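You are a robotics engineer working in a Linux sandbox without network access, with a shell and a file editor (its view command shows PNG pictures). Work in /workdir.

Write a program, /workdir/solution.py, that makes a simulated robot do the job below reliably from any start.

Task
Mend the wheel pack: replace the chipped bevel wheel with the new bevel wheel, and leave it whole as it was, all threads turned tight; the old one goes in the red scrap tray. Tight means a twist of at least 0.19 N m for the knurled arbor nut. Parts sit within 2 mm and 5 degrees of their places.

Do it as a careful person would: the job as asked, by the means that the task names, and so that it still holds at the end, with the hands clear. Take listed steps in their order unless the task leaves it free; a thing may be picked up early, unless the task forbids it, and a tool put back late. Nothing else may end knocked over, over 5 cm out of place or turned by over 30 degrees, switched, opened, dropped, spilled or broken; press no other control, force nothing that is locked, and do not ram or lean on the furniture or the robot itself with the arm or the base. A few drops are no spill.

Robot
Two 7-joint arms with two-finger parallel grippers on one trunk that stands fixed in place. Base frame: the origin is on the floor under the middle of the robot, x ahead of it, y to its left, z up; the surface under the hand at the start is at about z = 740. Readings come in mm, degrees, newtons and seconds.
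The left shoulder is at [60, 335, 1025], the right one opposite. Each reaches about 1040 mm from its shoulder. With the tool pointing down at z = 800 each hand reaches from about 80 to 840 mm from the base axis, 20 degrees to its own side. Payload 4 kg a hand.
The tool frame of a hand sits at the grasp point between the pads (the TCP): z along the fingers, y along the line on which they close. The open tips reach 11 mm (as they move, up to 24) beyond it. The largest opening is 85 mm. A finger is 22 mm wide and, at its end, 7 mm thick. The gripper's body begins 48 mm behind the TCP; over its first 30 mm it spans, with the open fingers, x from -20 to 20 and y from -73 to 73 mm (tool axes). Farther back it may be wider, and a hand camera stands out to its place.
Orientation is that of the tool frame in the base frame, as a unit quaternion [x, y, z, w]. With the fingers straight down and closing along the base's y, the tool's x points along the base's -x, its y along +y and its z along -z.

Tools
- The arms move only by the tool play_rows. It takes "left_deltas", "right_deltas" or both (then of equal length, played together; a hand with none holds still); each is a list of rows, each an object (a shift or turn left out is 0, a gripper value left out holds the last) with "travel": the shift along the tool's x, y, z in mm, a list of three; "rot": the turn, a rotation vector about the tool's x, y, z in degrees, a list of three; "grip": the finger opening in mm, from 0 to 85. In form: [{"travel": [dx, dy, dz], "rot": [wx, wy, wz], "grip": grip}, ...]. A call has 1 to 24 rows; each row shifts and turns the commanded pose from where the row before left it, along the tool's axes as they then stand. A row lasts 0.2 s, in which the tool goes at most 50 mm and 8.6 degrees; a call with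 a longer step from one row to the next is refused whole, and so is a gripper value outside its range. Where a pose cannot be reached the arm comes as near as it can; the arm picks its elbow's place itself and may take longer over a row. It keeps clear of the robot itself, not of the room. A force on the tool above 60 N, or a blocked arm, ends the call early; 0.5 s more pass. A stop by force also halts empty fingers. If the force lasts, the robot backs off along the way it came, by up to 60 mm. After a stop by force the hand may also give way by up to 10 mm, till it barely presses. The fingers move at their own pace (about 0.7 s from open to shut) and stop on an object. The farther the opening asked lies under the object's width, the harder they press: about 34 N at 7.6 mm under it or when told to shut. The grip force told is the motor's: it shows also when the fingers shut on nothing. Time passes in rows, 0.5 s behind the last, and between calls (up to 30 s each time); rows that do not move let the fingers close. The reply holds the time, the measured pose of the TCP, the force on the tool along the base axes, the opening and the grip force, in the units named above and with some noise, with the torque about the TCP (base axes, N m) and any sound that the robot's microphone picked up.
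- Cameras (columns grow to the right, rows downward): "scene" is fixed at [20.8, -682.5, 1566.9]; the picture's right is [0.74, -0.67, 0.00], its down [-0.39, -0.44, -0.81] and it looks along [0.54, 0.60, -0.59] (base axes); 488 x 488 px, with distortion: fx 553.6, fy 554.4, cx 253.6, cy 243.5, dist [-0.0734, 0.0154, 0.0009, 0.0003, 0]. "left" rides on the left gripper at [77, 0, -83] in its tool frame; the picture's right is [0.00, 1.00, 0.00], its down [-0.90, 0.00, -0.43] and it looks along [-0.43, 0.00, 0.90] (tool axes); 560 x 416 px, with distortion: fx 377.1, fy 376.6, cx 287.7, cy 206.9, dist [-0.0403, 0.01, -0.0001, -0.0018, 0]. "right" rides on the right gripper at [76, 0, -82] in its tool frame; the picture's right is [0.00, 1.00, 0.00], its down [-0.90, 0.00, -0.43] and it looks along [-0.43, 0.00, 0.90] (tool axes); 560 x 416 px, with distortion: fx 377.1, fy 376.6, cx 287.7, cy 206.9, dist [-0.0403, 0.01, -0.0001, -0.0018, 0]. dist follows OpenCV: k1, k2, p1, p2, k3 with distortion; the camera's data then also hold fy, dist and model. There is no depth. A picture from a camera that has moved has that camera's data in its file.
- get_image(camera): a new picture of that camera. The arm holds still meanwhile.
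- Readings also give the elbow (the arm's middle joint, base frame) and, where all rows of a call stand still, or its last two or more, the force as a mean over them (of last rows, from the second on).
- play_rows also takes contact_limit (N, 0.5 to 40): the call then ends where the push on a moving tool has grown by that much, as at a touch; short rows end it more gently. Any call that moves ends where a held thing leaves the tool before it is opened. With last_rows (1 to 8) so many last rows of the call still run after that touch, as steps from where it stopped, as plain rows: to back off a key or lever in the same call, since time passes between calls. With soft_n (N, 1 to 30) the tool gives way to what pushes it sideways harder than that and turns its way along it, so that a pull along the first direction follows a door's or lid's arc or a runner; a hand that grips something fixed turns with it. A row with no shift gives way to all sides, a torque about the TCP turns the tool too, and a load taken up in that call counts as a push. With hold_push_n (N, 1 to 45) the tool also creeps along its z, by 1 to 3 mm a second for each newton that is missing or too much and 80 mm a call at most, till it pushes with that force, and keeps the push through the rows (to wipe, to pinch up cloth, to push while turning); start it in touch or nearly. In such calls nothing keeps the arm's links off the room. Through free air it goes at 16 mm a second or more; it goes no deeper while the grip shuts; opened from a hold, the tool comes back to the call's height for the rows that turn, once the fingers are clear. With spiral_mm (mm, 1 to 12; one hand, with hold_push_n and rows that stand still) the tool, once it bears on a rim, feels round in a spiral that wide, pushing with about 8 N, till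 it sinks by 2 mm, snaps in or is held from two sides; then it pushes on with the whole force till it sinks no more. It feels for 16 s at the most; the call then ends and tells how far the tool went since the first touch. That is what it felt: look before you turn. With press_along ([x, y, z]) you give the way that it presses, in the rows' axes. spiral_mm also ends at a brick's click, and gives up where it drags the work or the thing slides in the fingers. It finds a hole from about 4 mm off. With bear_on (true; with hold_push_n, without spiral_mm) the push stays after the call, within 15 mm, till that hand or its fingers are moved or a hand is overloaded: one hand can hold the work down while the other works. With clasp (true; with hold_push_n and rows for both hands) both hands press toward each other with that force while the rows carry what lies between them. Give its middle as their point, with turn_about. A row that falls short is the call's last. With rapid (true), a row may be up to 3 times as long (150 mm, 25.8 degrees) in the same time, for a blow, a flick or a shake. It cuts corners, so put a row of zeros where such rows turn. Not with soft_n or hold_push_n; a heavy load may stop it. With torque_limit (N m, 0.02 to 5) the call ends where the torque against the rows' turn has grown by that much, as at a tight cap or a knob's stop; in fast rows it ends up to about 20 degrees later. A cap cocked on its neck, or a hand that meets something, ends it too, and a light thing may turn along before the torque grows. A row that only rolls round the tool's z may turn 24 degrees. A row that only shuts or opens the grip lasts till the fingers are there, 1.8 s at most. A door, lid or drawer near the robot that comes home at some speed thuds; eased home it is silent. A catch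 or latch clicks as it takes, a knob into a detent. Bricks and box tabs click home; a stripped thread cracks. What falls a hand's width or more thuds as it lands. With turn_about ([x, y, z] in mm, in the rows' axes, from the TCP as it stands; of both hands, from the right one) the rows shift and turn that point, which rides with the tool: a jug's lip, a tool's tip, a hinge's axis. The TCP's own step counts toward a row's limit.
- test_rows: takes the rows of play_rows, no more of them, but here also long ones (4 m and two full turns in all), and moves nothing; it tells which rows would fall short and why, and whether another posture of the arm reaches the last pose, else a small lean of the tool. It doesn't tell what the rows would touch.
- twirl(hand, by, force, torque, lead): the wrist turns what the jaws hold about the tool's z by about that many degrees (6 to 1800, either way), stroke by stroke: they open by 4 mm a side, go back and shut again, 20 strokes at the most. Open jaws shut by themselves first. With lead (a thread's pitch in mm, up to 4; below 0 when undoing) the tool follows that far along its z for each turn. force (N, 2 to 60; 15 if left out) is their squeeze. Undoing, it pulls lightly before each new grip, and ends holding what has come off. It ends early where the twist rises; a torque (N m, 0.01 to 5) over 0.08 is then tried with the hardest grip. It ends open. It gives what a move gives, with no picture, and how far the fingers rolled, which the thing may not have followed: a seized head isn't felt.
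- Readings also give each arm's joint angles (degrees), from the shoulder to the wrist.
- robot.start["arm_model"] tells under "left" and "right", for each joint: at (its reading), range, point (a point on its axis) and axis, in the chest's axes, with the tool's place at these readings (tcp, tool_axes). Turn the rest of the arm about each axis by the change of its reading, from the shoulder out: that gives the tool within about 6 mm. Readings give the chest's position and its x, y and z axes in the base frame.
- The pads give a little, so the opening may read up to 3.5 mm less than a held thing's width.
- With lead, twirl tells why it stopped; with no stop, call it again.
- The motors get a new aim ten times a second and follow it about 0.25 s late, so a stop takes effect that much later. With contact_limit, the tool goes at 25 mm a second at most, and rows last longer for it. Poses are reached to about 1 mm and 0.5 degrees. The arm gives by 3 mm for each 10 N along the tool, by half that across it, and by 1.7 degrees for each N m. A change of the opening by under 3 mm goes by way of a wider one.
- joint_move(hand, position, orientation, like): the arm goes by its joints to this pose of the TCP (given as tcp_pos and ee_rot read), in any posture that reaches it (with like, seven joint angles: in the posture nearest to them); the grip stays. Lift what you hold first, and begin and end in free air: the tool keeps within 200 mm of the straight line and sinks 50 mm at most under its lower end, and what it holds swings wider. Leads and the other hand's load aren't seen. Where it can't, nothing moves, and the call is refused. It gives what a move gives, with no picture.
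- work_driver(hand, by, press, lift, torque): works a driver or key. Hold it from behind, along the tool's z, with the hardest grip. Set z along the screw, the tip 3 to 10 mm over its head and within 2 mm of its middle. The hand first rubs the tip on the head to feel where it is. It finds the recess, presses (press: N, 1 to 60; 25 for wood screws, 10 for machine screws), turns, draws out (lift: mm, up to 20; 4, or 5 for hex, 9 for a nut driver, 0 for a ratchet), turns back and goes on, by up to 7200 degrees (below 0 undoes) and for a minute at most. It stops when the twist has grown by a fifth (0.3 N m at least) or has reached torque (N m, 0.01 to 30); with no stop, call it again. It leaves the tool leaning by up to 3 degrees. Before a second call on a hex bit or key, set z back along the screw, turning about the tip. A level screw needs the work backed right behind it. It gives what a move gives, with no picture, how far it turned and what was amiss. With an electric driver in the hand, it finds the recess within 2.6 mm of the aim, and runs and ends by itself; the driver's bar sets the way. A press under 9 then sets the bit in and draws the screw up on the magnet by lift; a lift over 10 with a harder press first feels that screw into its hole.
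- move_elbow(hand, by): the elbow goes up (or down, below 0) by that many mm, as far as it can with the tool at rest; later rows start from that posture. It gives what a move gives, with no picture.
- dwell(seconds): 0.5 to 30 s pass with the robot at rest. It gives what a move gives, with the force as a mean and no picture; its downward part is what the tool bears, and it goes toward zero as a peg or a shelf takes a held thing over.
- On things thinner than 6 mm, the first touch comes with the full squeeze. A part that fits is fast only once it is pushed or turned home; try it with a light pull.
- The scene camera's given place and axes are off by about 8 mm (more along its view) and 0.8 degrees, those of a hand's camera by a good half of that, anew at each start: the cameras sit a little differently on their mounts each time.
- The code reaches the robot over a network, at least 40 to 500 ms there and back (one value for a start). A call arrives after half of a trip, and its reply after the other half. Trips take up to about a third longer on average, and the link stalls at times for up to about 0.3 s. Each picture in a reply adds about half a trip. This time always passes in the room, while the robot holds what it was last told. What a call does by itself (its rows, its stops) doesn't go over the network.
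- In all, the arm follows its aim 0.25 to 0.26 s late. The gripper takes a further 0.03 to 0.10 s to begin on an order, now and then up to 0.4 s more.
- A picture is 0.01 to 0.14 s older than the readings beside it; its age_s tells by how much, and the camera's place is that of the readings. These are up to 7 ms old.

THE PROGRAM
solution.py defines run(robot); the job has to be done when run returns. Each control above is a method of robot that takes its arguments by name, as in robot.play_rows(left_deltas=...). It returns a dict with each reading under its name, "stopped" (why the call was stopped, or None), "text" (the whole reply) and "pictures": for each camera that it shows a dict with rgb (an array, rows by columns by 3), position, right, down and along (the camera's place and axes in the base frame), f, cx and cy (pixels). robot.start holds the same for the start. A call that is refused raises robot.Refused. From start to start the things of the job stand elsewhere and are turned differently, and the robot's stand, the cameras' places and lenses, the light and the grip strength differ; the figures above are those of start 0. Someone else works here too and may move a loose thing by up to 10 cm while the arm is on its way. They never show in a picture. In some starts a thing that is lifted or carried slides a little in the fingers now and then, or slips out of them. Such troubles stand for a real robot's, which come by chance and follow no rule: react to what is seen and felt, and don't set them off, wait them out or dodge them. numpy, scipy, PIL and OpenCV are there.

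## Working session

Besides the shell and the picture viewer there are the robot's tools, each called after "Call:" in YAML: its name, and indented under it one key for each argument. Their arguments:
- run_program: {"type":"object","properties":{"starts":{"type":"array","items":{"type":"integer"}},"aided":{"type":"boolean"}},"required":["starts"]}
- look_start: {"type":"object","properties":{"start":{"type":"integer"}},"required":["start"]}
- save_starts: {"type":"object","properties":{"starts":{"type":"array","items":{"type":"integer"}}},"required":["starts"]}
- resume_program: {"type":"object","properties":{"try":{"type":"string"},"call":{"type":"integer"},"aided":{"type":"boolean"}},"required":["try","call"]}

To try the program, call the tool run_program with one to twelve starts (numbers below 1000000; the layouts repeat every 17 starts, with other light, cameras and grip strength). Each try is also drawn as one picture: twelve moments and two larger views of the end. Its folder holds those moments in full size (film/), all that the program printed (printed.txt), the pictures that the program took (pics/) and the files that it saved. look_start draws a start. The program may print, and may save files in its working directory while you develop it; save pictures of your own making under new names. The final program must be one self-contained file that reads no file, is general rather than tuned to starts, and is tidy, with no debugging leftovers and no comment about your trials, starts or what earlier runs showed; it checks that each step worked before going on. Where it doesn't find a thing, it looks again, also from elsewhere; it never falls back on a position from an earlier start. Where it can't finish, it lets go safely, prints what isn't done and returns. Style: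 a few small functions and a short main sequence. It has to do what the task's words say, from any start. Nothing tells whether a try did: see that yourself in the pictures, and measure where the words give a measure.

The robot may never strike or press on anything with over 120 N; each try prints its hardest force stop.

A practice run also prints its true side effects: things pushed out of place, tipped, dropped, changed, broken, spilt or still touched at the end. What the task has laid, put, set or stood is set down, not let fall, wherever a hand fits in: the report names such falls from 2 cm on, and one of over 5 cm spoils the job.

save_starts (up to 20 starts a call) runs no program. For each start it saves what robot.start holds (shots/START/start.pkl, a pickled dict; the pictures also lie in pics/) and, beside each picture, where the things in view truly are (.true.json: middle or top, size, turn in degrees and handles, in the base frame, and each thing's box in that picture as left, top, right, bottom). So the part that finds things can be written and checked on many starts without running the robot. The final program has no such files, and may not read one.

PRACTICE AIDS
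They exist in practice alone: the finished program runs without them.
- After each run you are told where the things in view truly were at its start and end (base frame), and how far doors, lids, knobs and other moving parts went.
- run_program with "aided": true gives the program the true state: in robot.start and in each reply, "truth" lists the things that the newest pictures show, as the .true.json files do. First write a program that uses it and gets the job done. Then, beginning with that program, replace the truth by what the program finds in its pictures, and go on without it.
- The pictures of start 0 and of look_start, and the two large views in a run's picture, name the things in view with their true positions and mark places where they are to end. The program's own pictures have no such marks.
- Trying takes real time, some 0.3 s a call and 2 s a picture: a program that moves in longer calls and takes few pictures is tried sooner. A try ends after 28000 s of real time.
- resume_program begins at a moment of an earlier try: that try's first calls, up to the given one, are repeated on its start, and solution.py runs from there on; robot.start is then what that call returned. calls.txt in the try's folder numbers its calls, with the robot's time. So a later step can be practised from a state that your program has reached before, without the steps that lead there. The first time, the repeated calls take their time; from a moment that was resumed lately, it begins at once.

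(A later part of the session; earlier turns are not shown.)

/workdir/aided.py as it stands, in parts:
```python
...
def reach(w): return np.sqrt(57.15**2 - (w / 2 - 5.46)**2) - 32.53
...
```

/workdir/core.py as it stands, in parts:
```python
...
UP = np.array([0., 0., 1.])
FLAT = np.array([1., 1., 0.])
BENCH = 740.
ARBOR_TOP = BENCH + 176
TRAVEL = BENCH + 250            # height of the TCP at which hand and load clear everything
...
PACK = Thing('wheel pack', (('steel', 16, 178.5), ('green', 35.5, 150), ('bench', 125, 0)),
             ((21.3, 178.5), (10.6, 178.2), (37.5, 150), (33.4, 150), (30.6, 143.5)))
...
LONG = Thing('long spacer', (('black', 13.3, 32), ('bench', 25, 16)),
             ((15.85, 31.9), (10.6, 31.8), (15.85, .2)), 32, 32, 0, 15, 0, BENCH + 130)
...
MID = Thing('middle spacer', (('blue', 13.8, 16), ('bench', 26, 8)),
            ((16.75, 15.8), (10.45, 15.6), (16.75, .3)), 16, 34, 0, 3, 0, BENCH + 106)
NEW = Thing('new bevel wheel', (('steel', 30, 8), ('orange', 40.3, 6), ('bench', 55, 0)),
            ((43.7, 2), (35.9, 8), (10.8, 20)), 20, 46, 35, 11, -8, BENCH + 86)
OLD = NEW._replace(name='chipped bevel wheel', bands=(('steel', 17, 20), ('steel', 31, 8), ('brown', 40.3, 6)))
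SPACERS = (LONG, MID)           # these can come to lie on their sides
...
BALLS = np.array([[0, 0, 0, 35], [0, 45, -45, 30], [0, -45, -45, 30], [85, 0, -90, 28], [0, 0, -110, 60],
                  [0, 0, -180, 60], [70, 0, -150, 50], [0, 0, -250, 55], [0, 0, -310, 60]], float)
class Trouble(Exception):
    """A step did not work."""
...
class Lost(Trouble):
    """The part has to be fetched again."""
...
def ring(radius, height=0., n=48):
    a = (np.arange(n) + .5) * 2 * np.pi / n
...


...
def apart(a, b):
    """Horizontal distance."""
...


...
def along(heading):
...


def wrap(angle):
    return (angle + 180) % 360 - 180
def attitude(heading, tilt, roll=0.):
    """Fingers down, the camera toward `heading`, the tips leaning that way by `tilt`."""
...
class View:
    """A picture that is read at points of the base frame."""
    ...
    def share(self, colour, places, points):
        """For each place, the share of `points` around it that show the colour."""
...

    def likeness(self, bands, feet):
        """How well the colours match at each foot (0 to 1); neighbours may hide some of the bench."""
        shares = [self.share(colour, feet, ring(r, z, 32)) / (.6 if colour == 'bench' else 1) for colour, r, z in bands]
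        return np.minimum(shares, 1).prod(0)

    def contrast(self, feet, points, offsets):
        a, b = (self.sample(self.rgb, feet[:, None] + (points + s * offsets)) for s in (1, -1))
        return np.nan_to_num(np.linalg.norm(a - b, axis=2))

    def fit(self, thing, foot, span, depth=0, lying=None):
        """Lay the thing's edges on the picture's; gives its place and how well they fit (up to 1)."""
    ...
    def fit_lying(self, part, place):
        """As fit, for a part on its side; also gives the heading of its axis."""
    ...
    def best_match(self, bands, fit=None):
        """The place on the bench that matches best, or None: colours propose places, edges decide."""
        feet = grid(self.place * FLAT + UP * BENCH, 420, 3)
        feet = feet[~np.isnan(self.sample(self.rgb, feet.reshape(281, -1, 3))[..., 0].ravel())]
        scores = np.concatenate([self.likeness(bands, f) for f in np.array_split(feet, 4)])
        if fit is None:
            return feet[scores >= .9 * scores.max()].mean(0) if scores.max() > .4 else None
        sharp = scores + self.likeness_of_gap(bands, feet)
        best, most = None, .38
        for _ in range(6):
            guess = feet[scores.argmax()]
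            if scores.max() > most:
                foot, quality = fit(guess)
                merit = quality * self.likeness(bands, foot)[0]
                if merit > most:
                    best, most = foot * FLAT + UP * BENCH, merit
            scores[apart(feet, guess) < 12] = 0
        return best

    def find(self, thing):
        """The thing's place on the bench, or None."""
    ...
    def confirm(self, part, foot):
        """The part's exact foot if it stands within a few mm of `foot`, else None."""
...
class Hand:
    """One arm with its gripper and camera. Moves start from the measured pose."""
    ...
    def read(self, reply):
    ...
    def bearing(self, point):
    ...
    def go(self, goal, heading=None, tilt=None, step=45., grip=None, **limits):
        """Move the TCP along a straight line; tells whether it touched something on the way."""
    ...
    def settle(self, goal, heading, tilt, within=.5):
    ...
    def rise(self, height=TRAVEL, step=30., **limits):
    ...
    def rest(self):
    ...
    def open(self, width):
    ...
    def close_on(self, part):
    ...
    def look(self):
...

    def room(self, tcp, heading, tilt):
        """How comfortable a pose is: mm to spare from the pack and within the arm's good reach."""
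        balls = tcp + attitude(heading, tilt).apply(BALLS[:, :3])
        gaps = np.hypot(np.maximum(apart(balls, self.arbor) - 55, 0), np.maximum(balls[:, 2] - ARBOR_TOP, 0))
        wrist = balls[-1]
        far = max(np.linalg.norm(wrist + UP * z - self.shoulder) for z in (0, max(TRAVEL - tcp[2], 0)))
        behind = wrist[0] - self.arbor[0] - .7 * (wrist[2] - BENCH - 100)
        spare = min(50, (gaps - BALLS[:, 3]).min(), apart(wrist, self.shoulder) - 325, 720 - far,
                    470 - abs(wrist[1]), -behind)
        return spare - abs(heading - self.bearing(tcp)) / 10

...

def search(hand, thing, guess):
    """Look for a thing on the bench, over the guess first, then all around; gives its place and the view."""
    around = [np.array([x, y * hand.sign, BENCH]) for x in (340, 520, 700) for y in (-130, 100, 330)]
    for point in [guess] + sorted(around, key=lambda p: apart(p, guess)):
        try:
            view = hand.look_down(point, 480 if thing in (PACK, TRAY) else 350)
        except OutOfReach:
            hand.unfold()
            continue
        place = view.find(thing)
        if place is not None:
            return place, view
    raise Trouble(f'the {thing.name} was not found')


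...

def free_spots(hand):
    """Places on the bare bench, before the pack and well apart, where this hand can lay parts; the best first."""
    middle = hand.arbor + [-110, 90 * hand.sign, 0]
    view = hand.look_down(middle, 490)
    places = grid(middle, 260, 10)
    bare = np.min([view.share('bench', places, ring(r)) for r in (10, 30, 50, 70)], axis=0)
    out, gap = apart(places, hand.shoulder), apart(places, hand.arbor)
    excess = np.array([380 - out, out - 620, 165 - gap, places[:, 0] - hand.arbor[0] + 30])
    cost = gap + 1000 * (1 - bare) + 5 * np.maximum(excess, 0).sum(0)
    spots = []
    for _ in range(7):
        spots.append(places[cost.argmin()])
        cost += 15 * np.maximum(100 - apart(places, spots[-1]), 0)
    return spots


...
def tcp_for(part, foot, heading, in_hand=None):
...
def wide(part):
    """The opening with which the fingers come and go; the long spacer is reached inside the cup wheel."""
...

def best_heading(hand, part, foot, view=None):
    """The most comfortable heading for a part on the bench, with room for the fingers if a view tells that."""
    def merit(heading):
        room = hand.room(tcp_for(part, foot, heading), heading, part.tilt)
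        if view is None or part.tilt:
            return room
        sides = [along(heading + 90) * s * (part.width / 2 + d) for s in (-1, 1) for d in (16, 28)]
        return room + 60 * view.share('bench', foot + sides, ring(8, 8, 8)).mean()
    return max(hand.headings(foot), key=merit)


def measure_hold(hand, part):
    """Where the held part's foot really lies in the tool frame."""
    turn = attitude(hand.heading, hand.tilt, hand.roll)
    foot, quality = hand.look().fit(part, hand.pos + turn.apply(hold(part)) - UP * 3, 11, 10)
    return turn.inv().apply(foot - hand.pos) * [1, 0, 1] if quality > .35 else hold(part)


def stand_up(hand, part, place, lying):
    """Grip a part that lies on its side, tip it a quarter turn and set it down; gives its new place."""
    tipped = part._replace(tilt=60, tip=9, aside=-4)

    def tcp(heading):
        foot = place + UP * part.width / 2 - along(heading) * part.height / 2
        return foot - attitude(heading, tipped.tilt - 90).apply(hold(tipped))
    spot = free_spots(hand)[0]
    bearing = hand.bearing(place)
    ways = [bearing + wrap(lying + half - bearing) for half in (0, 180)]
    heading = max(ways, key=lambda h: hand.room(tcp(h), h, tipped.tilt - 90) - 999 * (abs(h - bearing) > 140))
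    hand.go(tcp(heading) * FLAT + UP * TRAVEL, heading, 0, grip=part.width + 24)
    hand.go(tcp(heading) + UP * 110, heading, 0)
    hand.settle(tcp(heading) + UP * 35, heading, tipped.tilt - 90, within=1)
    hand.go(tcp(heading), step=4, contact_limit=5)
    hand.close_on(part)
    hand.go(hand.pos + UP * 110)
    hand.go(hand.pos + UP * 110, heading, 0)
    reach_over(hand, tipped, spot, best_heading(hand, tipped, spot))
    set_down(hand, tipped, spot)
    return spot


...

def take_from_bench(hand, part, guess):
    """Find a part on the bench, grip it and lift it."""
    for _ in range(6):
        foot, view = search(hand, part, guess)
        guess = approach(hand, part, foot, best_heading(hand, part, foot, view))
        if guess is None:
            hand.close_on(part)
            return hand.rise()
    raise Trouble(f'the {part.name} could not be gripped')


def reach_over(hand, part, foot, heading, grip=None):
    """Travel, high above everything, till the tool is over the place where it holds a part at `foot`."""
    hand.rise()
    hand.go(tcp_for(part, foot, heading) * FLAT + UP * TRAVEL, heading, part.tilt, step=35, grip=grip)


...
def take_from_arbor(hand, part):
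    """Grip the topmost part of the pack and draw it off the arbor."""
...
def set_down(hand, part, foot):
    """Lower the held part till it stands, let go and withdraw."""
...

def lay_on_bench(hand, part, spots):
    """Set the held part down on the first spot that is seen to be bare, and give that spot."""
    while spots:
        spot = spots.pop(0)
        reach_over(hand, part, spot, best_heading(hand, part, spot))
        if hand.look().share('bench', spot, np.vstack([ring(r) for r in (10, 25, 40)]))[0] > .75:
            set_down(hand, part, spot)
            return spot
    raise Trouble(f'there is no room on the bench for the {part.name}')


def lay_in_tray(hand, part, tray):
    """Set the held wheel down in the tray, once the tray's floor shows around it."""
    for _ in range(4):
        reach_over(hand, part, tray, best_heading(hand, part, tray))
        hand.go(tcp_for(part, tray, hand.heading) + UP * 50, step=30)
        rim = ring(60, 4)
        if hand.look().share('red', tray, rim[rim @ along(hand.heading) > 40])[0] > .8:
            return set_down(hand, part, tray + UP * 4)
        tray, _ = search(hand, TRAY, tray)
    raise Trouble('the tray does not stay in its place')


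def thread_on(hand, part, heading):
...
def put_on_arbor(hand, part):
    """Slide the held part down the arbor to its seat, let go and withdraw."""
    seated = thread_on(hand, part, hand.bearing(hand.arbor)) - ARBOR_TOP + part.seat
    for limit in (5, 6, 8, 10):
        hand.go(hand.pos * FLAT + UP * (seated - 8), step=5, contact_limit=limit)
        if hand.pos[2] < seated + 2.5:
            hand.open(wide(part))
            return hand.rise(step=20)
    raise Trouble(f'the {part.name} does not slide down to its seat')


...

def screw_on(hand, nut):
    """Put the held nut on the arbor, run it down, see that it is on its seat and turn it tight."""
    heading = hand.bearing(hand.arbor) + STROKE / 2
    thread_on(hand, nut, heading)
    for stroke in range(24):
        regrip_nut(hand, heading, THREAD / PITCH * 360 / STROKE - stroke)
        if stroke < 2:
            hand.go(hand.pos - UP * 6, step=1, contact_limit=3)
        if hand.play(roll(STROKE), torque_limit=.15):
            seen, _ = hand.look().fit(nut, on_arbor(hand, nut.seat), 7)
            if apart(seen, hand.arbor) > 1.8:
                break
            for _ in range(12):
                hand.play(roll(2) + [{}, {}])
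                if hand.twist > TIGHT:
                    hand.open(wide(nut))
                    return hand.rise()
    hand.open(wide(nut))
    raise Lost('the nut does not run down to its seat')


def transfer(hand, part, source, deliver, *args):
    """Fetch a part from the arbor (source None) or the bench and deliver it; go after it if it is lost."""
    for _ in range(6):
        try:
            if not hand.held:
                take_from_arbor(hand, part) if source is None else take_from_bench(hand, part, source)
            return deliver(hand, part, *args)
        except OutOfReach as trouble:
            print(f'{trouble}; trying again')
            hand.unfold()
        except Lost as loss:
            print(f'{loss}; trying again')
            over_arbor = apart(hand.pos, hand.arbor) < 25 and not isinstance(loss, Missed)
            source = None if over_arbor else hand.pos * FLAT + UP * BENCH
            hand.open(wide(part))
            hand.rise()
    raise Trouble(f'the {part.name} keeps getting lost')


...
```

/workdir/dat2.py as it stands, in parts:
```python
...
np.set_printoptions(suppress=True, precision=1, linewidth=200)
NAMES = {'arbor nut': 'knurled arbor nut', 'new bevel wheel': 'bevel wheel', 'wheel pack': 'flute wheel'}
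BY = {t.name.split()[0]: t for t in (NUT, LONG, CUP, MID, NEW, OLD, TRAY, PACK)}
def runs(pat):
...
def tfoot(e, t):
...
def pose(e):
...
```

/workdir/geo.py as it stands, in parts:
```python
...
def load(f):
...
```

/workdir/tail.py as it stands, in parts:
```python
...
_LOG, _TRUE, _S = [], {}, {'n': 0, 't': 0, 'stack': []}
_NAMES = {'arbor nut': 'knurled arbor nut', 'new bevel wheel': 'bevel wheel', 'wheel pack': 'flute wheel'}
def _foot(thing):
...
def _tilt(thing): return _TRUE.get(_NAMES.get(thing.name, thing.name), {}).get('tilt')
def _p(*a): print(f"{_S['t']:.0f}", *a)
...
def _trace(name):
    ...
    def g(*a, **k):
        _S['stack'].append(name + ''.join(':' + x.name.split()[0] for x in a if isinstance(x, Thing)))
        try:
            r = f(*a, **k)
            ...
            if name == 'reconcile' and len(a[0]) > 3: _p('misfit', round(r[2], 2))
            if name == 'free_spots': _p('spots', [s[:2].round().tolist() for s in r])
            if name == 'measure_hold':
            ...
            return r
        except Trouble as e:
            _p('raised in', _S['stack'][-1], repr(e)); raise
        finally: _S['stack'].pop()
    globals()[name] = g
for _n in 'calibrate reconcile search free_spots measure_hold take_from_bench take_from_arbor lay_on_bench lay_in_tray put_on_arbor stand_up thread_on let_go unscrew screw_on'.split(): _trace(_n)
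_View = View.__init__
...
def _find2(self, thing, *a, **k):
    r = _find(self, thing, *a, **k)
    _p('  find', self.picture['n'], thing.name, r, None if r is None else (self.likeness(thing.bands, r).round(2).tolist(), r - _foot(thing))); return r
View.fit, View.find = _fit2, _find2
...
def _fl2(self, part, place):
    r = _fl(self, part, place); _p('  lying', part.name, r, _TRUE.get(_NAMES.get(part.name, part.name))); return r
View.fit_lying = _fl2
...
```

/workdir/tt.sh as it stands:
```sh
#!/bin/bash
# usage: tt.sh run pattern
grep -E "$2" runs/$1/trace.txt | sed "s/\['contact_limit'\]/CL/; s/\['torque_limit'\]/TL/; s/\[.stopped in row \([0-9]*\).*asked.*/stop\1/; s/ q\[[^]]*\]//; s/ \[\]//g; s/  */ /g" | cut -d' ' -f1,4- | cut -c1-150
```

```bash
cd /workdir && python - <<'E'
s = open('core.py').read()
def rep(a, b, n=1):
    global s
    assert s.count(a) == n, (s.count(a), a)
    s = s.replace(a, b)
def between(a, b, new):
    global s
    i, j = s.index(a), s.index(b); assert i < j
    s = s[:i] + new + s[j:]
between("    def likeness(", "    def contrast(", '''    def likeness(self, bands, feet, bare=1.):
        """How well the colours match at each foot (0 to 1); a share `bare` of bench around it counts as whole."""
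        shares = [self.share(c, feet, ring(r, z, 32)) / (bare if c == 'bench' else 1) for c, r, z in bands]
        return np.minimum(shares, 1).prod(0)

''')
rep("        sharp = scores + self.likeness_of_gap(bands, feet)\n", "")
rep("""            if scores.max() > most:
                foot, quality = fit(guess)
                merit = quality * self.likeness(bands, foot)[0]
""", """            if scores.max() > .6 * most:
                foot, quality = fit(guess)
                merit = quality * self.likeness(bands, foot, .6)[0]
""")
rep("            scores[apart(feet, guess) < 12] = 0", "            scores[apart(feet, guess) < 14] = 0")

between("    def room(", "def search(", '''    def gaps(self, tcp, heading, tilt):
        """How far the parts of the hand would be from the pack in that pose."""
        balls = tcp + attitude(heading, tilt).apply(BALLS[:, :3])
        beside, above = np.maximum([apart(balls, self.arbor) - 48, balls[:, 2] - ARBOR_TOP], 0)
        return np.hypot(beside, above) - BALLS[:, 3]

    def strain(self, tcp, heading, tilt):
        """How awkward a pose is: near the pack, the leaflet or the side wall, or near the ends of the reach."""
        wrist, elbow = tcp - attitude(heading, tilt).apply([UP * 310, UP * 620])
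        turn = abs(heading - self.bearing(tcp))
        excess = [*(2 * (30 - self.gaps(tcp, heading, tilt))),
                  wrist[0] - self.arbor[0] - .7 * (wrist[2] - BENCH - 170),
                  (elbow[1] - self.arbor[1]) * self.sign - 370,
                  360 - apart(wrist, self.shoulder),
                  np.linalg.norm(wrist + UP * max(TRAVEL - tcp[2], 0) - self.shoulder) - 670,
                  4 * (turn - 130)]
        return np.sum(np.maximum(excess, 0) ** 2) / 50 + turn / 10

    def headings(self, point):
        return self.bearing(point) + np.arange(-130, 131, 10)

    def look_down(self, point, height=350, back=30):
        """Take a picture of a point on the bench, from `height` over it and `back` before it."""
        def tcp(heading):
            eye = point * FLAT + UP * (BENCH + height) - along(heading) * (130 if self.held else back)
            return eye - attitude(heading, 25).apply([77, 0, -83])
        heading = min(self.headings(point), key=lambda h: self.strain(tcp(h), h, 25))
        self.rise()
        self.go(tcp(heading), heading, 25, grip=None if self.held else 85)
        return self.look()


''')
rep('''def free_spots(hand):
    """Places on the bare bench, before the pack and well apart, where this hand can lay parts; the best first."""''',
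'''def free_spots(hand, tilt=0):
    """Places on the bare bench, before the pack and well apart, where this hand can lay parts; the best first."""''')
rep("    out, gap = apart(places, hand.shoulder), apart(places, hand.arbor)\n", "    out, gap = apart(places, hand.shoulder) - 310 * np.sin(np.radians(tilt)), apart(places, hand.arbor)\n")
rep("165 - gap", "175 - gap")
between("def best_heading(", "def measure_hold(", '''def awkwardness(hand, part, foot, heading, view=None):
    """The strain of gripping a part on the bench that way; more if a view shows things where the fingers go."""
    strain = hand.strain(tcp_for(part, foot, heading), heading, part.tilt)
    if view is None:
        return strain
    sides = [along(heading + 90) * s * (part.width / 2 + d) for s in (-1, 1) for d in (16, 28)]
    return strain + 80 * (1 - view.share('bench', foot + sides, ring(8, 8, 8)).mean())


def best_heading(hand, part, foot, view=None):
    return min(hand.headings(foot), key=lambda heading: awkwardness(hand, part, foot, heading, view))


''')
between("def stand_up(", "def reach_over(", '''def leaning(part, tilt):
    return part._replace(tilt=tilt, aside=-tilt / 7)


def grips_on_stray(hand, part, place, view):
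    """Ways to grip a part as it has come to lie, the best first: (grip, heading, tilt to set it down with)."""
    ways = []
    if view.confirm(part, place) is not None:
        grip = part._replace(tip=max(part.tip, 5))
        ways = [(leaning(grip, t), h, t, 0) for t in (-20, 50) for h in hand.headings(place)]
    else:
        view = hand.look_down(place, back=170)
        place, _, axis = view.fit_lying(part, place)
        for quarter, width in enumerate((part.width, part.height) * 2):
            grip = part._replace(width=width, tip=part.width / 2 - 8)
            heading = hand.bearing(place) + wrap(axis + 90 * quarter - hand.bearing(place))
            ways += [(leaning(grip, t), heading, end, 60 * (quarter % 2) + abs(t + 20) / 4)
                     for t, end in ((-20, 40), (0, 60), (50, -10))]
    ways.sort(key=lambda way: awkwardness(hand, way[0], place, way[1], view) + way[3])
    return place, [way[:3] for way in ways]


def take_stray(hand, part, place, view):
    """Lift a part that lies on its side or close to the pack, held so that it can be set down upright."""
    place, ways = grips_on_stray(hand, part, place, view)
    for grip, heading, tilt in ways[:3]:
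        tcp = tcp_for(grip, place, heading)
        reach_over(hand, grip, place, heading, min(grip.width + 22, 85))
        hand.go(tcp + UP * 40, step=10, contact_limit=6)
        hand.go(tcp, step=4, contact_limit=6)
        if hand.pos[2] < tcp[2] + 4:
            hand.close_on(grip)
            hand.held = leaning(grip, tilt)
            return hand.rise()


def approach(hand, part, foot, heading):
    """Bring the open fingers around a part, looking on the way; tells whether that worked."""
    reach_over(hand, part, foot, heading, wide(part))
    for height, allowed in ((45, 8), (part.height - part.tip + 4, 2)):
        hand.settle(tcp_for(part, foot, heading) + UP * height, heading, part.tilt, within=height / 30)
        seen = hand.look().confirm(part, foot)
        if seen is None or apart(seen, foot) > allowed:
            return False
        foot = seen
    tcp = tcp_for(part, foot, heading)
    hand.go(tcp, step=4, contact_limit=6)
    return hand.pos[2] < tcp[2] + 2.5


def take_from_bench(hand, part, place):
    """Find a part on the bench, grip it and lift it; one that lies awkwardly is first stood on a free spot."""
    for _ in range(8):
        place, view = search(hand, part, put_aside(hand) if hand.held else place)
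        heading = best_heading(hand, part, place, view)
        fallen = part in SPACERS and view.confirm(part, place) is None
        cramped = part.tilt == 0 and hand.gaps(tcp_for(part, place, heading), heading, 0).min() < -8
        if fallen or cramped:
            take_stray(hand, part, place, view)
        elif approach(hand, part, place, heading):
            hand.close_on(part)
            return hand.rise()
    raise Trouble(f'the {part.name} could not be gripped')


''')
rep('''def lay_on_bench(hand, part, spots):''', '''def put_aside(hand):
    """Set what the hand holds on a free spot, and give that spot."""
    part = hand.held
    spot = free_spots(hand, part.tilt)[0]
    reach_over(hand, part, spot, best_heading(hand, part, spot))
    set_down(hand, part, spot)
    return spot


def lay_on_bench(hand, part, spots):''')
rep('''            if not hand.held:
                take_from_arbor(hand, part) if source is None else take_from_bench(hand, part, source)
''', '''            if hand.held is not part and source is None:
                take_from_arbor(hand, part)
            elif hand.held is not part:
                take_from_bench(hand, part, source)
''')
rep('''            spot = free_spots(hand)[0]
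            reach_over(hand, part, spot, best_heading(hand, part, spot))
            set_down(hand, part, spot)
        hand.rest()''', '''            put_aside(hand)
        hand.rest()''')
open('core.py', 'w').write(s)
E
cat > t12.py <<'E'
from dat2 import *
import collections
R = collections.defaultdict(list)
rng = np.random.default_rng(0)
for pat in ('014_*', '016_*'):
  for d, L in runs(pat):
    for e in L:
        t = e['thing']; last = e['tag'].split('/')[-1].split(':')[0]
        if last in ('take_from_bench', 'measure_hold', 'screw_on') and t:
            f = tfoot(e, t); o = e['true'].get(NAMES.get(t.name, t.name))
            if f is None or 20 < o['tilt'] < 160: continue
            v = view(e)
            if last == 'measure_hold': r = v.fit(t, f + [2, -2, -3], 11, 10)
            else: r = v.fit(t, f + [2, -2, 0], 7)
            own = v.likeness([b for b in t.bands if b[0] != 'bench'], r[0])[0]
            R[last, t.name].append((r[1], own, apart(r[0], f), d[5:], e['t']))
            if last == 'take_from_bench':
                g = f + along(rng.uniform(0, 360)) * rng.uniform(14, 60); r = v.fit(t, g, 7)
                R['off', t.name].append((-r[1], v.likeness([b for b in t.bands if b[0] != 'bench'], r[0])[0], apart(r[0], f), d[5:], e['t']))
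        if 'calibrate/search' in e['tag']:
            v = View(e['pic'], np.zeros(6)); p = v.find(PACK)
            R['pack', ''].append((-1, 0, 0, d, 0) if p is None else (v.fit(PACK, p, 16, 16)[1], v.likeness(PACK.bands, v.fit(PACK, p, 16, 16)[0], .6)[0], apart(p, np.array(e['true']['flute wheel']['centre'])) if 'flute wheel' in e['true'] else 0, d[5:], 0))
for k in sorted(R):
    X = sorted(R[k]); print(k, len(X), 'median %.2f' % np.median([x[0] for x in X]), ['q%.2f o%.2f e%.1f %s %s' % x for x in X[:3]])
E
time python t12.py
```

```text
('measure_hold', 'arbor nut') 13 median 0.69 ['q0.61 o1.00 e1.1 016_start15 513.3', 'q0.61 o1.00 e0.3 016_start11 542.8', 'q0.66 o1.00 e0.6 014_start14 461.8']
('measure_hold', 'cup wheel') 9 median 0.54 ['q0.36 o0.86 e0.7 014_start30 463.5', 'q0.49 o0.84 e0.5 014_start10 424.2', 'q0.51 o0.81 e0.5 016_start15 448.9']
('measure_hold', 'long spacer') 8 median 0.44 ['q0.41 o0.97 e0.4 016_start15 480.1', 'q0.42 o0.92 e0.5 014_start8 532.1', 'q0.42 o0.88 e0.5 014_start10 459.7']
('measure_hold', 'middle spacer') 9 median 0.48 ['q0.46 o1.00 e0.2 014_start10 385.9', 'q0.48 o1.00 e0.7 014_start3 419.8', 'q0.48 o1.00 e0.4 014_start14 354.9']
('measure_hold', 'new bevel wheel') 11 median 0.63 ['q0.57 o0.40 e0.3 014_start10 347.9', 'q0.61 o0.42 e0.7 016_start4 418.4', 'q0.61 o0.40 e1.4 014_start15 337.2']
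('off', 'arbor nut') 18 median -0.03 ['q-0.06 o0.06 e18.9 014_start19 264.6', 'q-0.05 o0.05 e29.8 014_start10 484.7', 'q-0.05 o0.04 e62.9 016_start4 562.4']
('off', 'cup wheel') 18 median -0.02 ['q-0.13 o0.18 e13.6 014_start10 412.4', 'q-0.10 o0.07 e16.6 016_start15 438.1', 'q-0.06 o0.13 e17.7 016_start4 481.6']
('off', 'long spacer') 34 median -0.04 ['q-0.18 o0.39 e6.0 016_start11 498.1', 'q-0.17 o0.36 e16.6 014_start30 486.9', 'q-0.14 o0.20 e18.6 014_start30 489.3']
('off', 'middle spacer') 29 median -0.04 ['q-0.24 o1.00 e7.3 014_start8 415.0', 'q-0.12 o0.51 e8.5 014_start22 407.6', 'q-0.07 o0.00 e52.8 014_start10 377.5']
('off', 'new bevel wheel') 22 median -0.05 ['q-0.24 o0.19 e7.5 014_start22 343.7', 'q-0.19 o0.18 e6.9 014_start10 337.5', 'q-0.17 o0.06 e22.2 014_start22 346.2']
('pack', '') 28 median 0.73 ['q0.69 o0.84 e4.6 016_start22 0', 'q0.70 o1.00 e2.6 016_start11 0', 'q0.70 o1.00 e3.7 014_start15 0']
('screw_on', 'arbor nut') 16 median 0.51 ['q0.45 o0.82 e0.4 014_start22 1886.1', 'q0.46 o0.86 e0.4 014_start22 1639.7', 'q0.48 o0.91 e0.5 016_start11 651.5']
('take_from_bench', 'arbor nut') 18 median 0.65 ['q0.57 o1.00 e0.8 016_start15 502.5', 'q0.58 o1.00 e0.3 016_start11 533.7', 'q0.60 o1.00 e0.1 014_start14 451.6']
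('take_from_bench', 'cup wheel') 18 median 0.69 ['q0.63 o1.00 e1.1 014_start14 378.2', 'q0.63 o1.00 e0.8 014_start30 454.0', 'q0.64 o1.00 e0.6 014_start3 449.7']
('take_from_bench', 'long spacer') 34 median 0.61 ['q0.24 o1.00 e0.5 016_start4 515.4', 'q0.24 o0.25 e1.7 016_start30 378.5', 'q0.40 o0.50 e0.5 016_start22 261.0']
('take_from_bench', 'middle spacer') 29 median 0.61 ['q0.52 o0.78 e0.7 014_start22 385.9', 'q0.54 o1.00 e1.1 016_start15 316.2', 'q0.57 o1.00 e0.6 016_start22 378.6']
('take_from_bench', 'new bevel wheel') 22 median 0.78 ['q0.73 o0.84 e0.3 014_start10 337.5', 'q0.74 o0.84 e0.1 016_start4 408.4', 'q0.75 o0.84 e0.4 014_start14 311.8']
real	1m42.408s
user	1m34.209s
sys	0m13.608s
```

```bash
cd /workdir && sed -i 's/\* \[1, 0, 1\] if quality > .35 else/* [1, 0, 1] if quality > .25 else/' core.py && cat > t13.py <<'E'
from core import *
import pickle
np.set_printoptions(suppress=True, precision=0, linewidth=200)
class R: start = pickle.load(open('shots/0/start.pkl','rb'))
LAY = [((555,28),(359,107),(694,-284)),((555,78),(478,210),(543,-259)),((555,78),(632,208),(485,-112)),((555,78),(553,256),(487,-191)),((655,-22),(487,76),(632,-359)),((655,-122),(583,208),(650,-354)),((605,28),(525,175),(597,-242)),((655,78),(602,222),(587,-251)),((555,78),(586,241),(528,-176)),((555,78),(593,234),(544,-207)),((605,78),(655,292),(590,-149)),((555,-22),(700,219),(510,-252)),((655,-22),(541,70),(748,-277)),((555,28),(511,180),(477,-182)),((605,28),(580,265),(612,-272)),((555,28),(473,167),(504,-246)),((605,28),(653,252),(574,-176))]
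for i, (a, w, t) in enumerate(LAY):
    out = []
    for side, part, p in (('left', NEW, w), ('right', OLD, t)):
        h = Hand(R, side); h.arbor = np.r_[a, BENCH]; p = np.r_[p, BENCH]
        hd = best_heading(h, part, p); tcp = tcp_for(part, p, hd)
        wr, el = tcp - attitude(hd, 35).apply([UP * 310, UP * 620])
        out.append(f'{p[:2]} h {hd:4.0f} dev {hd - h.bearing(p):4.0f} strain {h.strain(tcp, hd, 35):3.0f} wrist {wr[:2]} d {apart(wr, h.shoulder):.0f} el-a {el[1] - a[1]:4.0f} gap {h.gaps(tcp, hd, 35).min():3.0f}')
    print(i, a, ' | '.join(out))
h = Hand(R, 'left'); h.arbor = np.r_[555, 78, BENCH]
for r in (72, 90, 105, 120):
    for ang in (90, 135, 180, 270, 0):
        p = h.arbor + r * along(ang); hd = best_heading(h, LONG, p)
        g = LONG
        ways = sorted([(leaning(g, t), hh, t) for t in (-20, 50) for hh in h.headings(p)], key=lambda w: awkwardness(h, w[0], p, w[1]))
        w = ways[0]
        print(r, ang, 'vertical gap %.0f' % h.gaps(tcp_for(LONG, p, hd), hd, 0).min(), 'h %.0f' % hd, '| tilt', w[2], 'h %.0f' % w[1], 'awk %.0f' % awkwardness(h, w[0], p, w[1]), h.gaps(tcp_for(w[0], p, w[1]), w[1], w[2]))
E
python t13.py
```

```text
0 (555, 28) [359. 107.] h   33 dev   70 strain   7 wrist [204.   8.] d 358 el-a -116 gap 122 | [ 694. -284.] h    5 dev    0 strain   0 wrist [ 511. -299.] d 452 el-a -341 gap 211
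1 (555, 78) [478. 210.] h   43 dev   60 strain   7 wrist [344.  84.] d 379 el-a -116 gap  26 | [ 543. -259.] h  -31 dev  -40 strain   4 wrist [ 386. -164.] d 368 el-a -150 gap 192
2 (555, 78) [632. 208.] h  -23 dev  -10 strain   2 wrist [462. 278.] d 406 el-a  268 gap  27 | [ 485. -112.] h  -12 dev  -40 strain   4 wrist [305. -73.] d 359 el-a -113 gap  89
3 (555, 78) [553. 256.] h   31 dev   40 strain   4 wrist [395. 162.] d 377 el-a   -8 gap  45 | [ 487. -191.] h  -31 dev  -50 strain   5 wrist [330. -95.] d 361 el-a  -81 gap 148
4 (655, -22) [487.  76.] h    9 dev   40 strain   4 wrist [305.  48.] d 378 el-a   43 gap 109 | [ 632. -359.] h   -2 dev    0 strain   0 wrist [ 448. -351.] d 389 el-a -322 gap 217
5 (655, -122) [583. 208.] h   -4 dev   10 strain   1 wrist [400. 220.] d 359 el-a  353 gap 228 | [ 650. -354.] h   -2 dev    0 strain   0 wrist [ 466. -348.] d 407 el-a -220 gap 111
6 (605, 28) [525. 175.] h   21 dev   40 strain   4 wrist [353. 109.] d 370 el-a   17 gap  54 | [ 597. -242.] h   10 dev    0 strain   0 wrist [ 416. -273.] d 361 el-a -332 gap 158
7 (655, 78) [602. 222.] h  -12 dev    0 strain   0 wrist [422. 260.] d 370 el-a  218 gap  64 | [ 587. -251.] h   -1 dev  -10 strain   2 wrist [ 403. -248.] d 354 el-a -323 gap 222
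8 (555, 78) [586. 241.] h   -0 dev   10 strain   2 wrist [402. 241.] d 355 el-a  164 gap  40 | [ 528. -176.] h  -21 dev  -40 strain   4 wrist [ 357. -109.] d 373 el-a -123 gap 127
9 (555, 78) [593. 234.] h  -11 dev    0 strain   0 wrist [412. 268.] d 359 el-a  223 gap  40 | [ 544. -207.] h  -15 dev  -30 strain   4 wrist [ 367. -159.] d 354 el-a -190 gap 157
10 (605, 78) [655. 292.] h   -4 dev    0 strain   0 wrist [472. 305.] d 413 el-a  240 gap  94 | [ 590. -149.] h   19 dev    0 strain   0 wrist [ 417. -210.] d 378 el-a -347 gap 126
11 (555, -22) [700. 219.] h  -10 dev    0 strain   0 wrist [519. 252.] d 467 el-a  305 gap 150 | [ 510. -252.] h  -40 dev  -50 strain   5 wrist [ 368. -135.] d 367 el-a    0 gap  98
12 (655, -22) [541.  70.] h  -29 dev    0 strain   0 wrist [380. 159.] d 365 el-a  266 gap  59 | [ 748. -277.] h    5 dev    0 strain   0 wrist [ 565. -292.] d 507 el-a -285 gap 142
13 (555, 28) [511. 180.] h   21 dev   40 strain   4 wrist [339. 114.] d 356 el-a   22 gap  36 | [ 477. -182.] h  -30 dev  -50 strain   6 wrist [318. -91.] d 355 el-a  -30 gap  98
14 (605, 28) [580. 265.] h   12 dev   20 strain   2 wrist [400. 226.] d 358 el-a  160 gap 114 | [ 612. -272.] h    7 dev    0 strain   0 wrist [ 429. -293.] d 372 el-a -341 gap 183
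15 (555, 28) [473. 167.] h   28 dev   50 strain   5 wrist [311.  81.] d 357 el-a  -30 gap  45 | [ 504. -246.] h  -39 dev  -50 strain   5 wrist [ 360. -131.] d 363 el-a  -48 gap 139
16 (605, 28) [653. 252.] h   -8 dev    0 strain   0 wrist [471. 277.] d 415 el-a  274 gap 106 | [ 574. -176.] h   17 dev    0 strain   1 wrist [ 398. -230.] d 354 el-a -311 gap 108
72 90 vertical gap -36 h 90 | tilt -20 h 90 awk 158 [ -6.  25.  25. 112.   7.  36.  96.  95. 145.]
72 135 vertical gap -36 h 105 | tilt 50 h 15 awk 165 [ -3.   8.  58.  13.  40.  89.  37. 147. 193.]
72 180 vertical gap -36 h -161 | tilt 50 h 19 awk 72 [  2.  40.  57.  23.  60. 113.  56. 172. 218.]
72 270 vertical gap -36 h -94 | tilt 50 h 56 awk 86 [  1.  59.  30.  20.  55. 107.  51. 166. 212.]
72 0 vertical gap -36 h -4 | tilt -20 h 36 awk 369 [ -7.  40.   1. 104.   2.  30.  88.  90. 139.]
90 90 vertical gap -18 h 91 | tilt -20 h 81 awk 37 [ 12.  36.  46. 129.  25.  53. 114. 109. 157.]
90 135 vertical gap -18 h 106 | tilt -20 h 106 awk 52 [ 12.  21.  55. 124.  21.  49. 108. 105. 153.]
90 180 vertical gap -18 h -162 | tilt 50 h 18 awk 13 [ 20.  57.  74.  41.  78. 131.  74. 190. 236.]
90 270 vertical gap -18 h -85 | tilt 50 h 55 awk 20 [ 18.  77.  44.  38.  71. 123.  68. 181. 227.]
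90 0 vertical gap -18 h -4 | tilt -20 h 56 awk 218 [ 10.  61.  -1. 106.  11.  36.  90.  93. 141.]
105 90 vertical gap -3 h 83 | tilt -20 h 53 awk 8 [ 26.  28.  73. 134.  34.  60. 118. 114. 160.]
105 135 vertical gap -3 h 107 | tilt -20 h 107 awk 14 [ 27.  35.  70. 138.  36.  63. 123. 117. 163.]
105 180 vertical gap -3 h -163 | tilt 50 h 17 awk 5 [ 35.  71.  88.  56.  93. 146.  89. 205. 251.]
105 270 vertical gap -3 h -86 | tilt 50 h 34 awk 7 [ 30.  92.  37.  47.  71. 119.  69. 175. 220.]
105 0 vertical gap -3 h -3 | tilt -20 h 67 awk 139 [ 24.  77.   3. 109.  20.  42.  92.  96. 143.]
120 90 vertical gap 12 h 65 | tilt -20 h 45 awk 6 [ 41.  35.  89. 142.  45.  69. 126. 121. 166.]
120 135 vertical gap 12 h 107 | tilt -20 h 87 awk 11 [ 41.  33.  90. 140.  44.  68. 124. 120. 164.]
120 180 vertical gap 12 h -154 | tilt 50 h 26 awk 6 [ 49.  78. 106.  70. 104. 157. 101. 215. 260.]
120 270 vertical gap 12 h -67 | tilt 50 h 23 awk 6 [ 43. 104.  37.  57.  74. 119.  73. 173. 216.]
120 0 vertical gap 12 h -23 | tilt -20 h 87 awk 92 [ 37.  89.   1.  95.  21.  37.  77.  89. 135.]
```

```bash
cd /workdir && grep -H " hold " runs/01[46]_*/printed.txt | sed 's/runs.//; s/.printed.txt//' | awk '{print}' | cut -c1-120 | grep -E "start(30|19|22|4|15)" ; grep -H "put_on_arbor:[a-z]* " runs/01[46]*/trace.txt | grep CL -c; for r in 014_start30 016_start4; do ./tt.sh $r "put_on_arbor:[a-z]* .*contact"; done
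```

```text
014_start15:337 hold new bevel wheel [-0.8  0.  -1. ] true [-1.3 -0.8  0.2] 0
014_start22:357 hold new bevel wheel [-0.8  0.   0.6] true [-0.9  0.7  0.6] 0
014_start22:424 hold middle spacer [ 0.1  0.  -2. ] true [ 0.3 -0.3 -0.5] 1
014_start22:462 hold cup wheel [0.8 0.  1. ] true [0.8 0.4 1. ] 0
014_start22:499 hold long spacer [-1.9  0.   0.2] true [-1.1  0.4 -0.3] 0
014_start22:543 hold arbor nut [-0.   0.  -0.1] true [-0.7  0.4  0.4] 0
014_start22:787 hold arbor nut [ 0.9  0.  -1.1] true [0.3 0.4 0.4] 1
014_start22:1035 hold arbor nut [ 0.4  0.  -1.1] true [-0.1 -0.4  0.3] 0
014_start22:1275 hold arbor nut [ 1.7  0.  -1.6] true [ 0.8 -0.2 -0.3] 0
014_start22:1525 hold arbor nut [-0.6  0.  -0.2] true [-1.2 -0.2  0.5] 0
014_start22:1775 hold arbor nut [ 0.5  0.  -0.9] true [0.7 0.3 0.3] 0
014_start30:387 hold new bevel wheel [ 0.4  0.  -0.3] true [0.  0.7 0.6] 1
014_start30:427 hold middle spacer [-0.3  0.  -0.3] true [-0.9 -0.2  0.1] 0
014_start30:464 hold cup wheel [-1.1  0.   1. ] true [-1.4 -1.4  5.3] 5
016_start15:381 hold new bevel wheel [0.5 0.  0.2] true [-0.2 -0.7  0.7] 1
016_start15:417 hold middle spacer [-0.5  0.   0.3] true [-0.9  0.4 -0. ] 0
016_start15:449 hold cup wheel [-2.1  0.   0.1] true [-1.9 -0.2  0.5] 1
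016_start15:480 hold long spacer [-2.   0.   0.8] true [-2.3  0.2 -0.3] 0
016_start15:513 hold arbor nut [-0.6  0.  -0. ] true [-0.9 -0.8  0.5] 0
016_start4:418 hold new bevel wheel [-0.   0.  -1.3] true [-0.  -0.4 -0.2] 1
016_start4:460 hold middle spacer [ 0.5  0.  -2.1] true [-0.7  0.1 -0.5] 1
016_start4:492 hold cup wheel [-0.7  0.   1.5] true [-0.   0.   2.1] 0
016_start4:538 hold long spacer [ 0.1  0.  -0.3] true [0.7 0.1 0.1] 0
016_start4:577 hold arbor nut [ 0.4  0.  -0.8] true [ 0.5 -0.8 -0.3] 1
0
209 l [549.6 30.9 859.3] F[ 0.1 2. -0.1] Tz -0.02 o44.6 CL stop17
233 l [555.3 28. 872. ] F[-0.3 -0.6 0.3] Tz -0.01 o32.9 CL stop14
257 l [555.3 26.2 890.5] F[-1.5 -2.2 0.4] Tz -0.02 o72.6 CL stop10
214 l [651. -19.4 859. ] F[-0.4 1. -0.9] Tz 0.0 o45.0 CL stop18
239 r [655.3 -21.9 871.5] F[-0.1 1.2 0.7] Tz 0.02 o33.9 CL stop13
260 r [655.5 -21.8 890.6] F[ 1.2 -0.3 0.1] Tz 0.01 o74.2 CL stop10
289 r [654.5 -21.6 908.4] F[ 0.7 -0.9 0. ] Tz 0.03 o31.8 CL stop9
```

```bash
cd /workdir && python - <<'E'
s = open('core.py').read()
def rep(a, b, n=1):
    global s
    assert s.count(a) == n, (s.count(a), a)
    s = s.replace(a, b)
rep('''    for limit in (5, 6, 8, 10):
        hand.go(hand.pos * FLAT + UP * (seated - 8), step=5, contact_limit=limit)
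        if hand.pos[2] < seated + 2.5:
''', '''    for limit, slack in ((5, 2.5), (6, 2.5), (8, 2.5), (10, 8)):
        hand.go(hand.pos * FLAT + UP * (seated - 8), step=5, contact_limit=limit)
        if hand.pos[2] < seated + slack:
''')
rep('''            return set_down(hand, part, tray + UP * 4)
''', '''            set_down(hand, part, tray + UP * 4)
            if hand.look().share('red', tray, ring(25, 12))[0] > .7:
                raise Lost(f'the {part.name} does not show in the tray')
            return
''')
open('core.py', 'w').write(s)
s = open('tail.py').read()
rep("put_on_arbor stand_up thread_on", "put_on_arbor take_stray grips_on_stray put_aside thread_on")
rep("            if name == 'free_spots'", "            if name == 'grips_on_stray': _p('ways', r[0], [(g.width, g.tilt, round(h), t) for g, h, t in r[1][:3]], {k: v for k, v in _TRUE.get(_NAMES.get(a[1].name, a[1].name), {}).items() if k in ('centre', 'yaw', 'tilt')})\n            if name == 'free_spots'")
rep("_p('  lying', part.name, r, _TRUE.get(_NAMES.get(part.name, part.name)))", "_p('  lying', part.name, r[0], round(float(r[1]), 2), r[2])")
rep("        except Trouble as e:\n            _p('raised in', _S['stack'][-1], repr(e)); raise", "        except Trouble as e:\n            if not hasattr(e, 'told'): e.told = 1; _p('raised in', _S['stack'][-1], repr(e))\n            raise")
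rep("(self.likeness(thing.bands, r).round(2).tolist(), r - _foot(thing))); return r", "(r - _foot(thing), _tilt(thing))); return r")
open('tail.py', 'w').write(s)
E
cat > drop.py <<'E'


# ---- practice only: let go of chosen parts on purpose to rehearse the recovery ----
_ro = reach_over
_seen = {}
def reach_over(hand, part, foot, heading, grip=None):
    if hand.held and hand.held is part:
        _seen[part.name] = _seen.get(part.name, 0) + 1
        if (part, _seen[part.name]) in DROPS:
            goal = tcp_for(part, foot, heading) * FLAT + UP * TRAVEL
            rng = np.random.default_rng(int(abs(hand.arbor[0] * 1000)) + _S['n'])
            frac, tilt, down = DROPS[part, _seen[part.name]](rng)
            hand.rise(); hand.go(hand.pos + (goal - hand.pos) * frac, hand.heading + (heading - hand.heading) * frac, part.tilt + tilt)
            if apart(hand.pos, hand.arbor) > 110: hand.go(hand.pos - UP * down, step=20)
            _p('DROP', part.name, hand.pos, 'tilt', round(tilt), 'from arbor', round(apart(hand.pos, hand.arbor)))
            hand.read(hand.robot.play_rows(**{hand.side + '_deltas': [{'grip': part.width + 8.}, {}, {'grip': part.width - 15.}, {}, {}, {}]}))
    return _ro(hand, part, foot, heading, grip)
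DROPS = {(LONG, 1): lambda r: (r.uniform(.5, 1), r.uniform(45, 55), r.uniform(60, 150)),
         (MID, 1): lambda r: (r.uniform(.4, .7), r.uniform(20, 50), r.uniform(0, 100)),
         (OLD, 1): lambda r: (r.uniform(.5, 1), 0, 0)}
E
cat core.py tail.py drop.py > solution.py && python -c "import solution"
```

```text
(no output)
```

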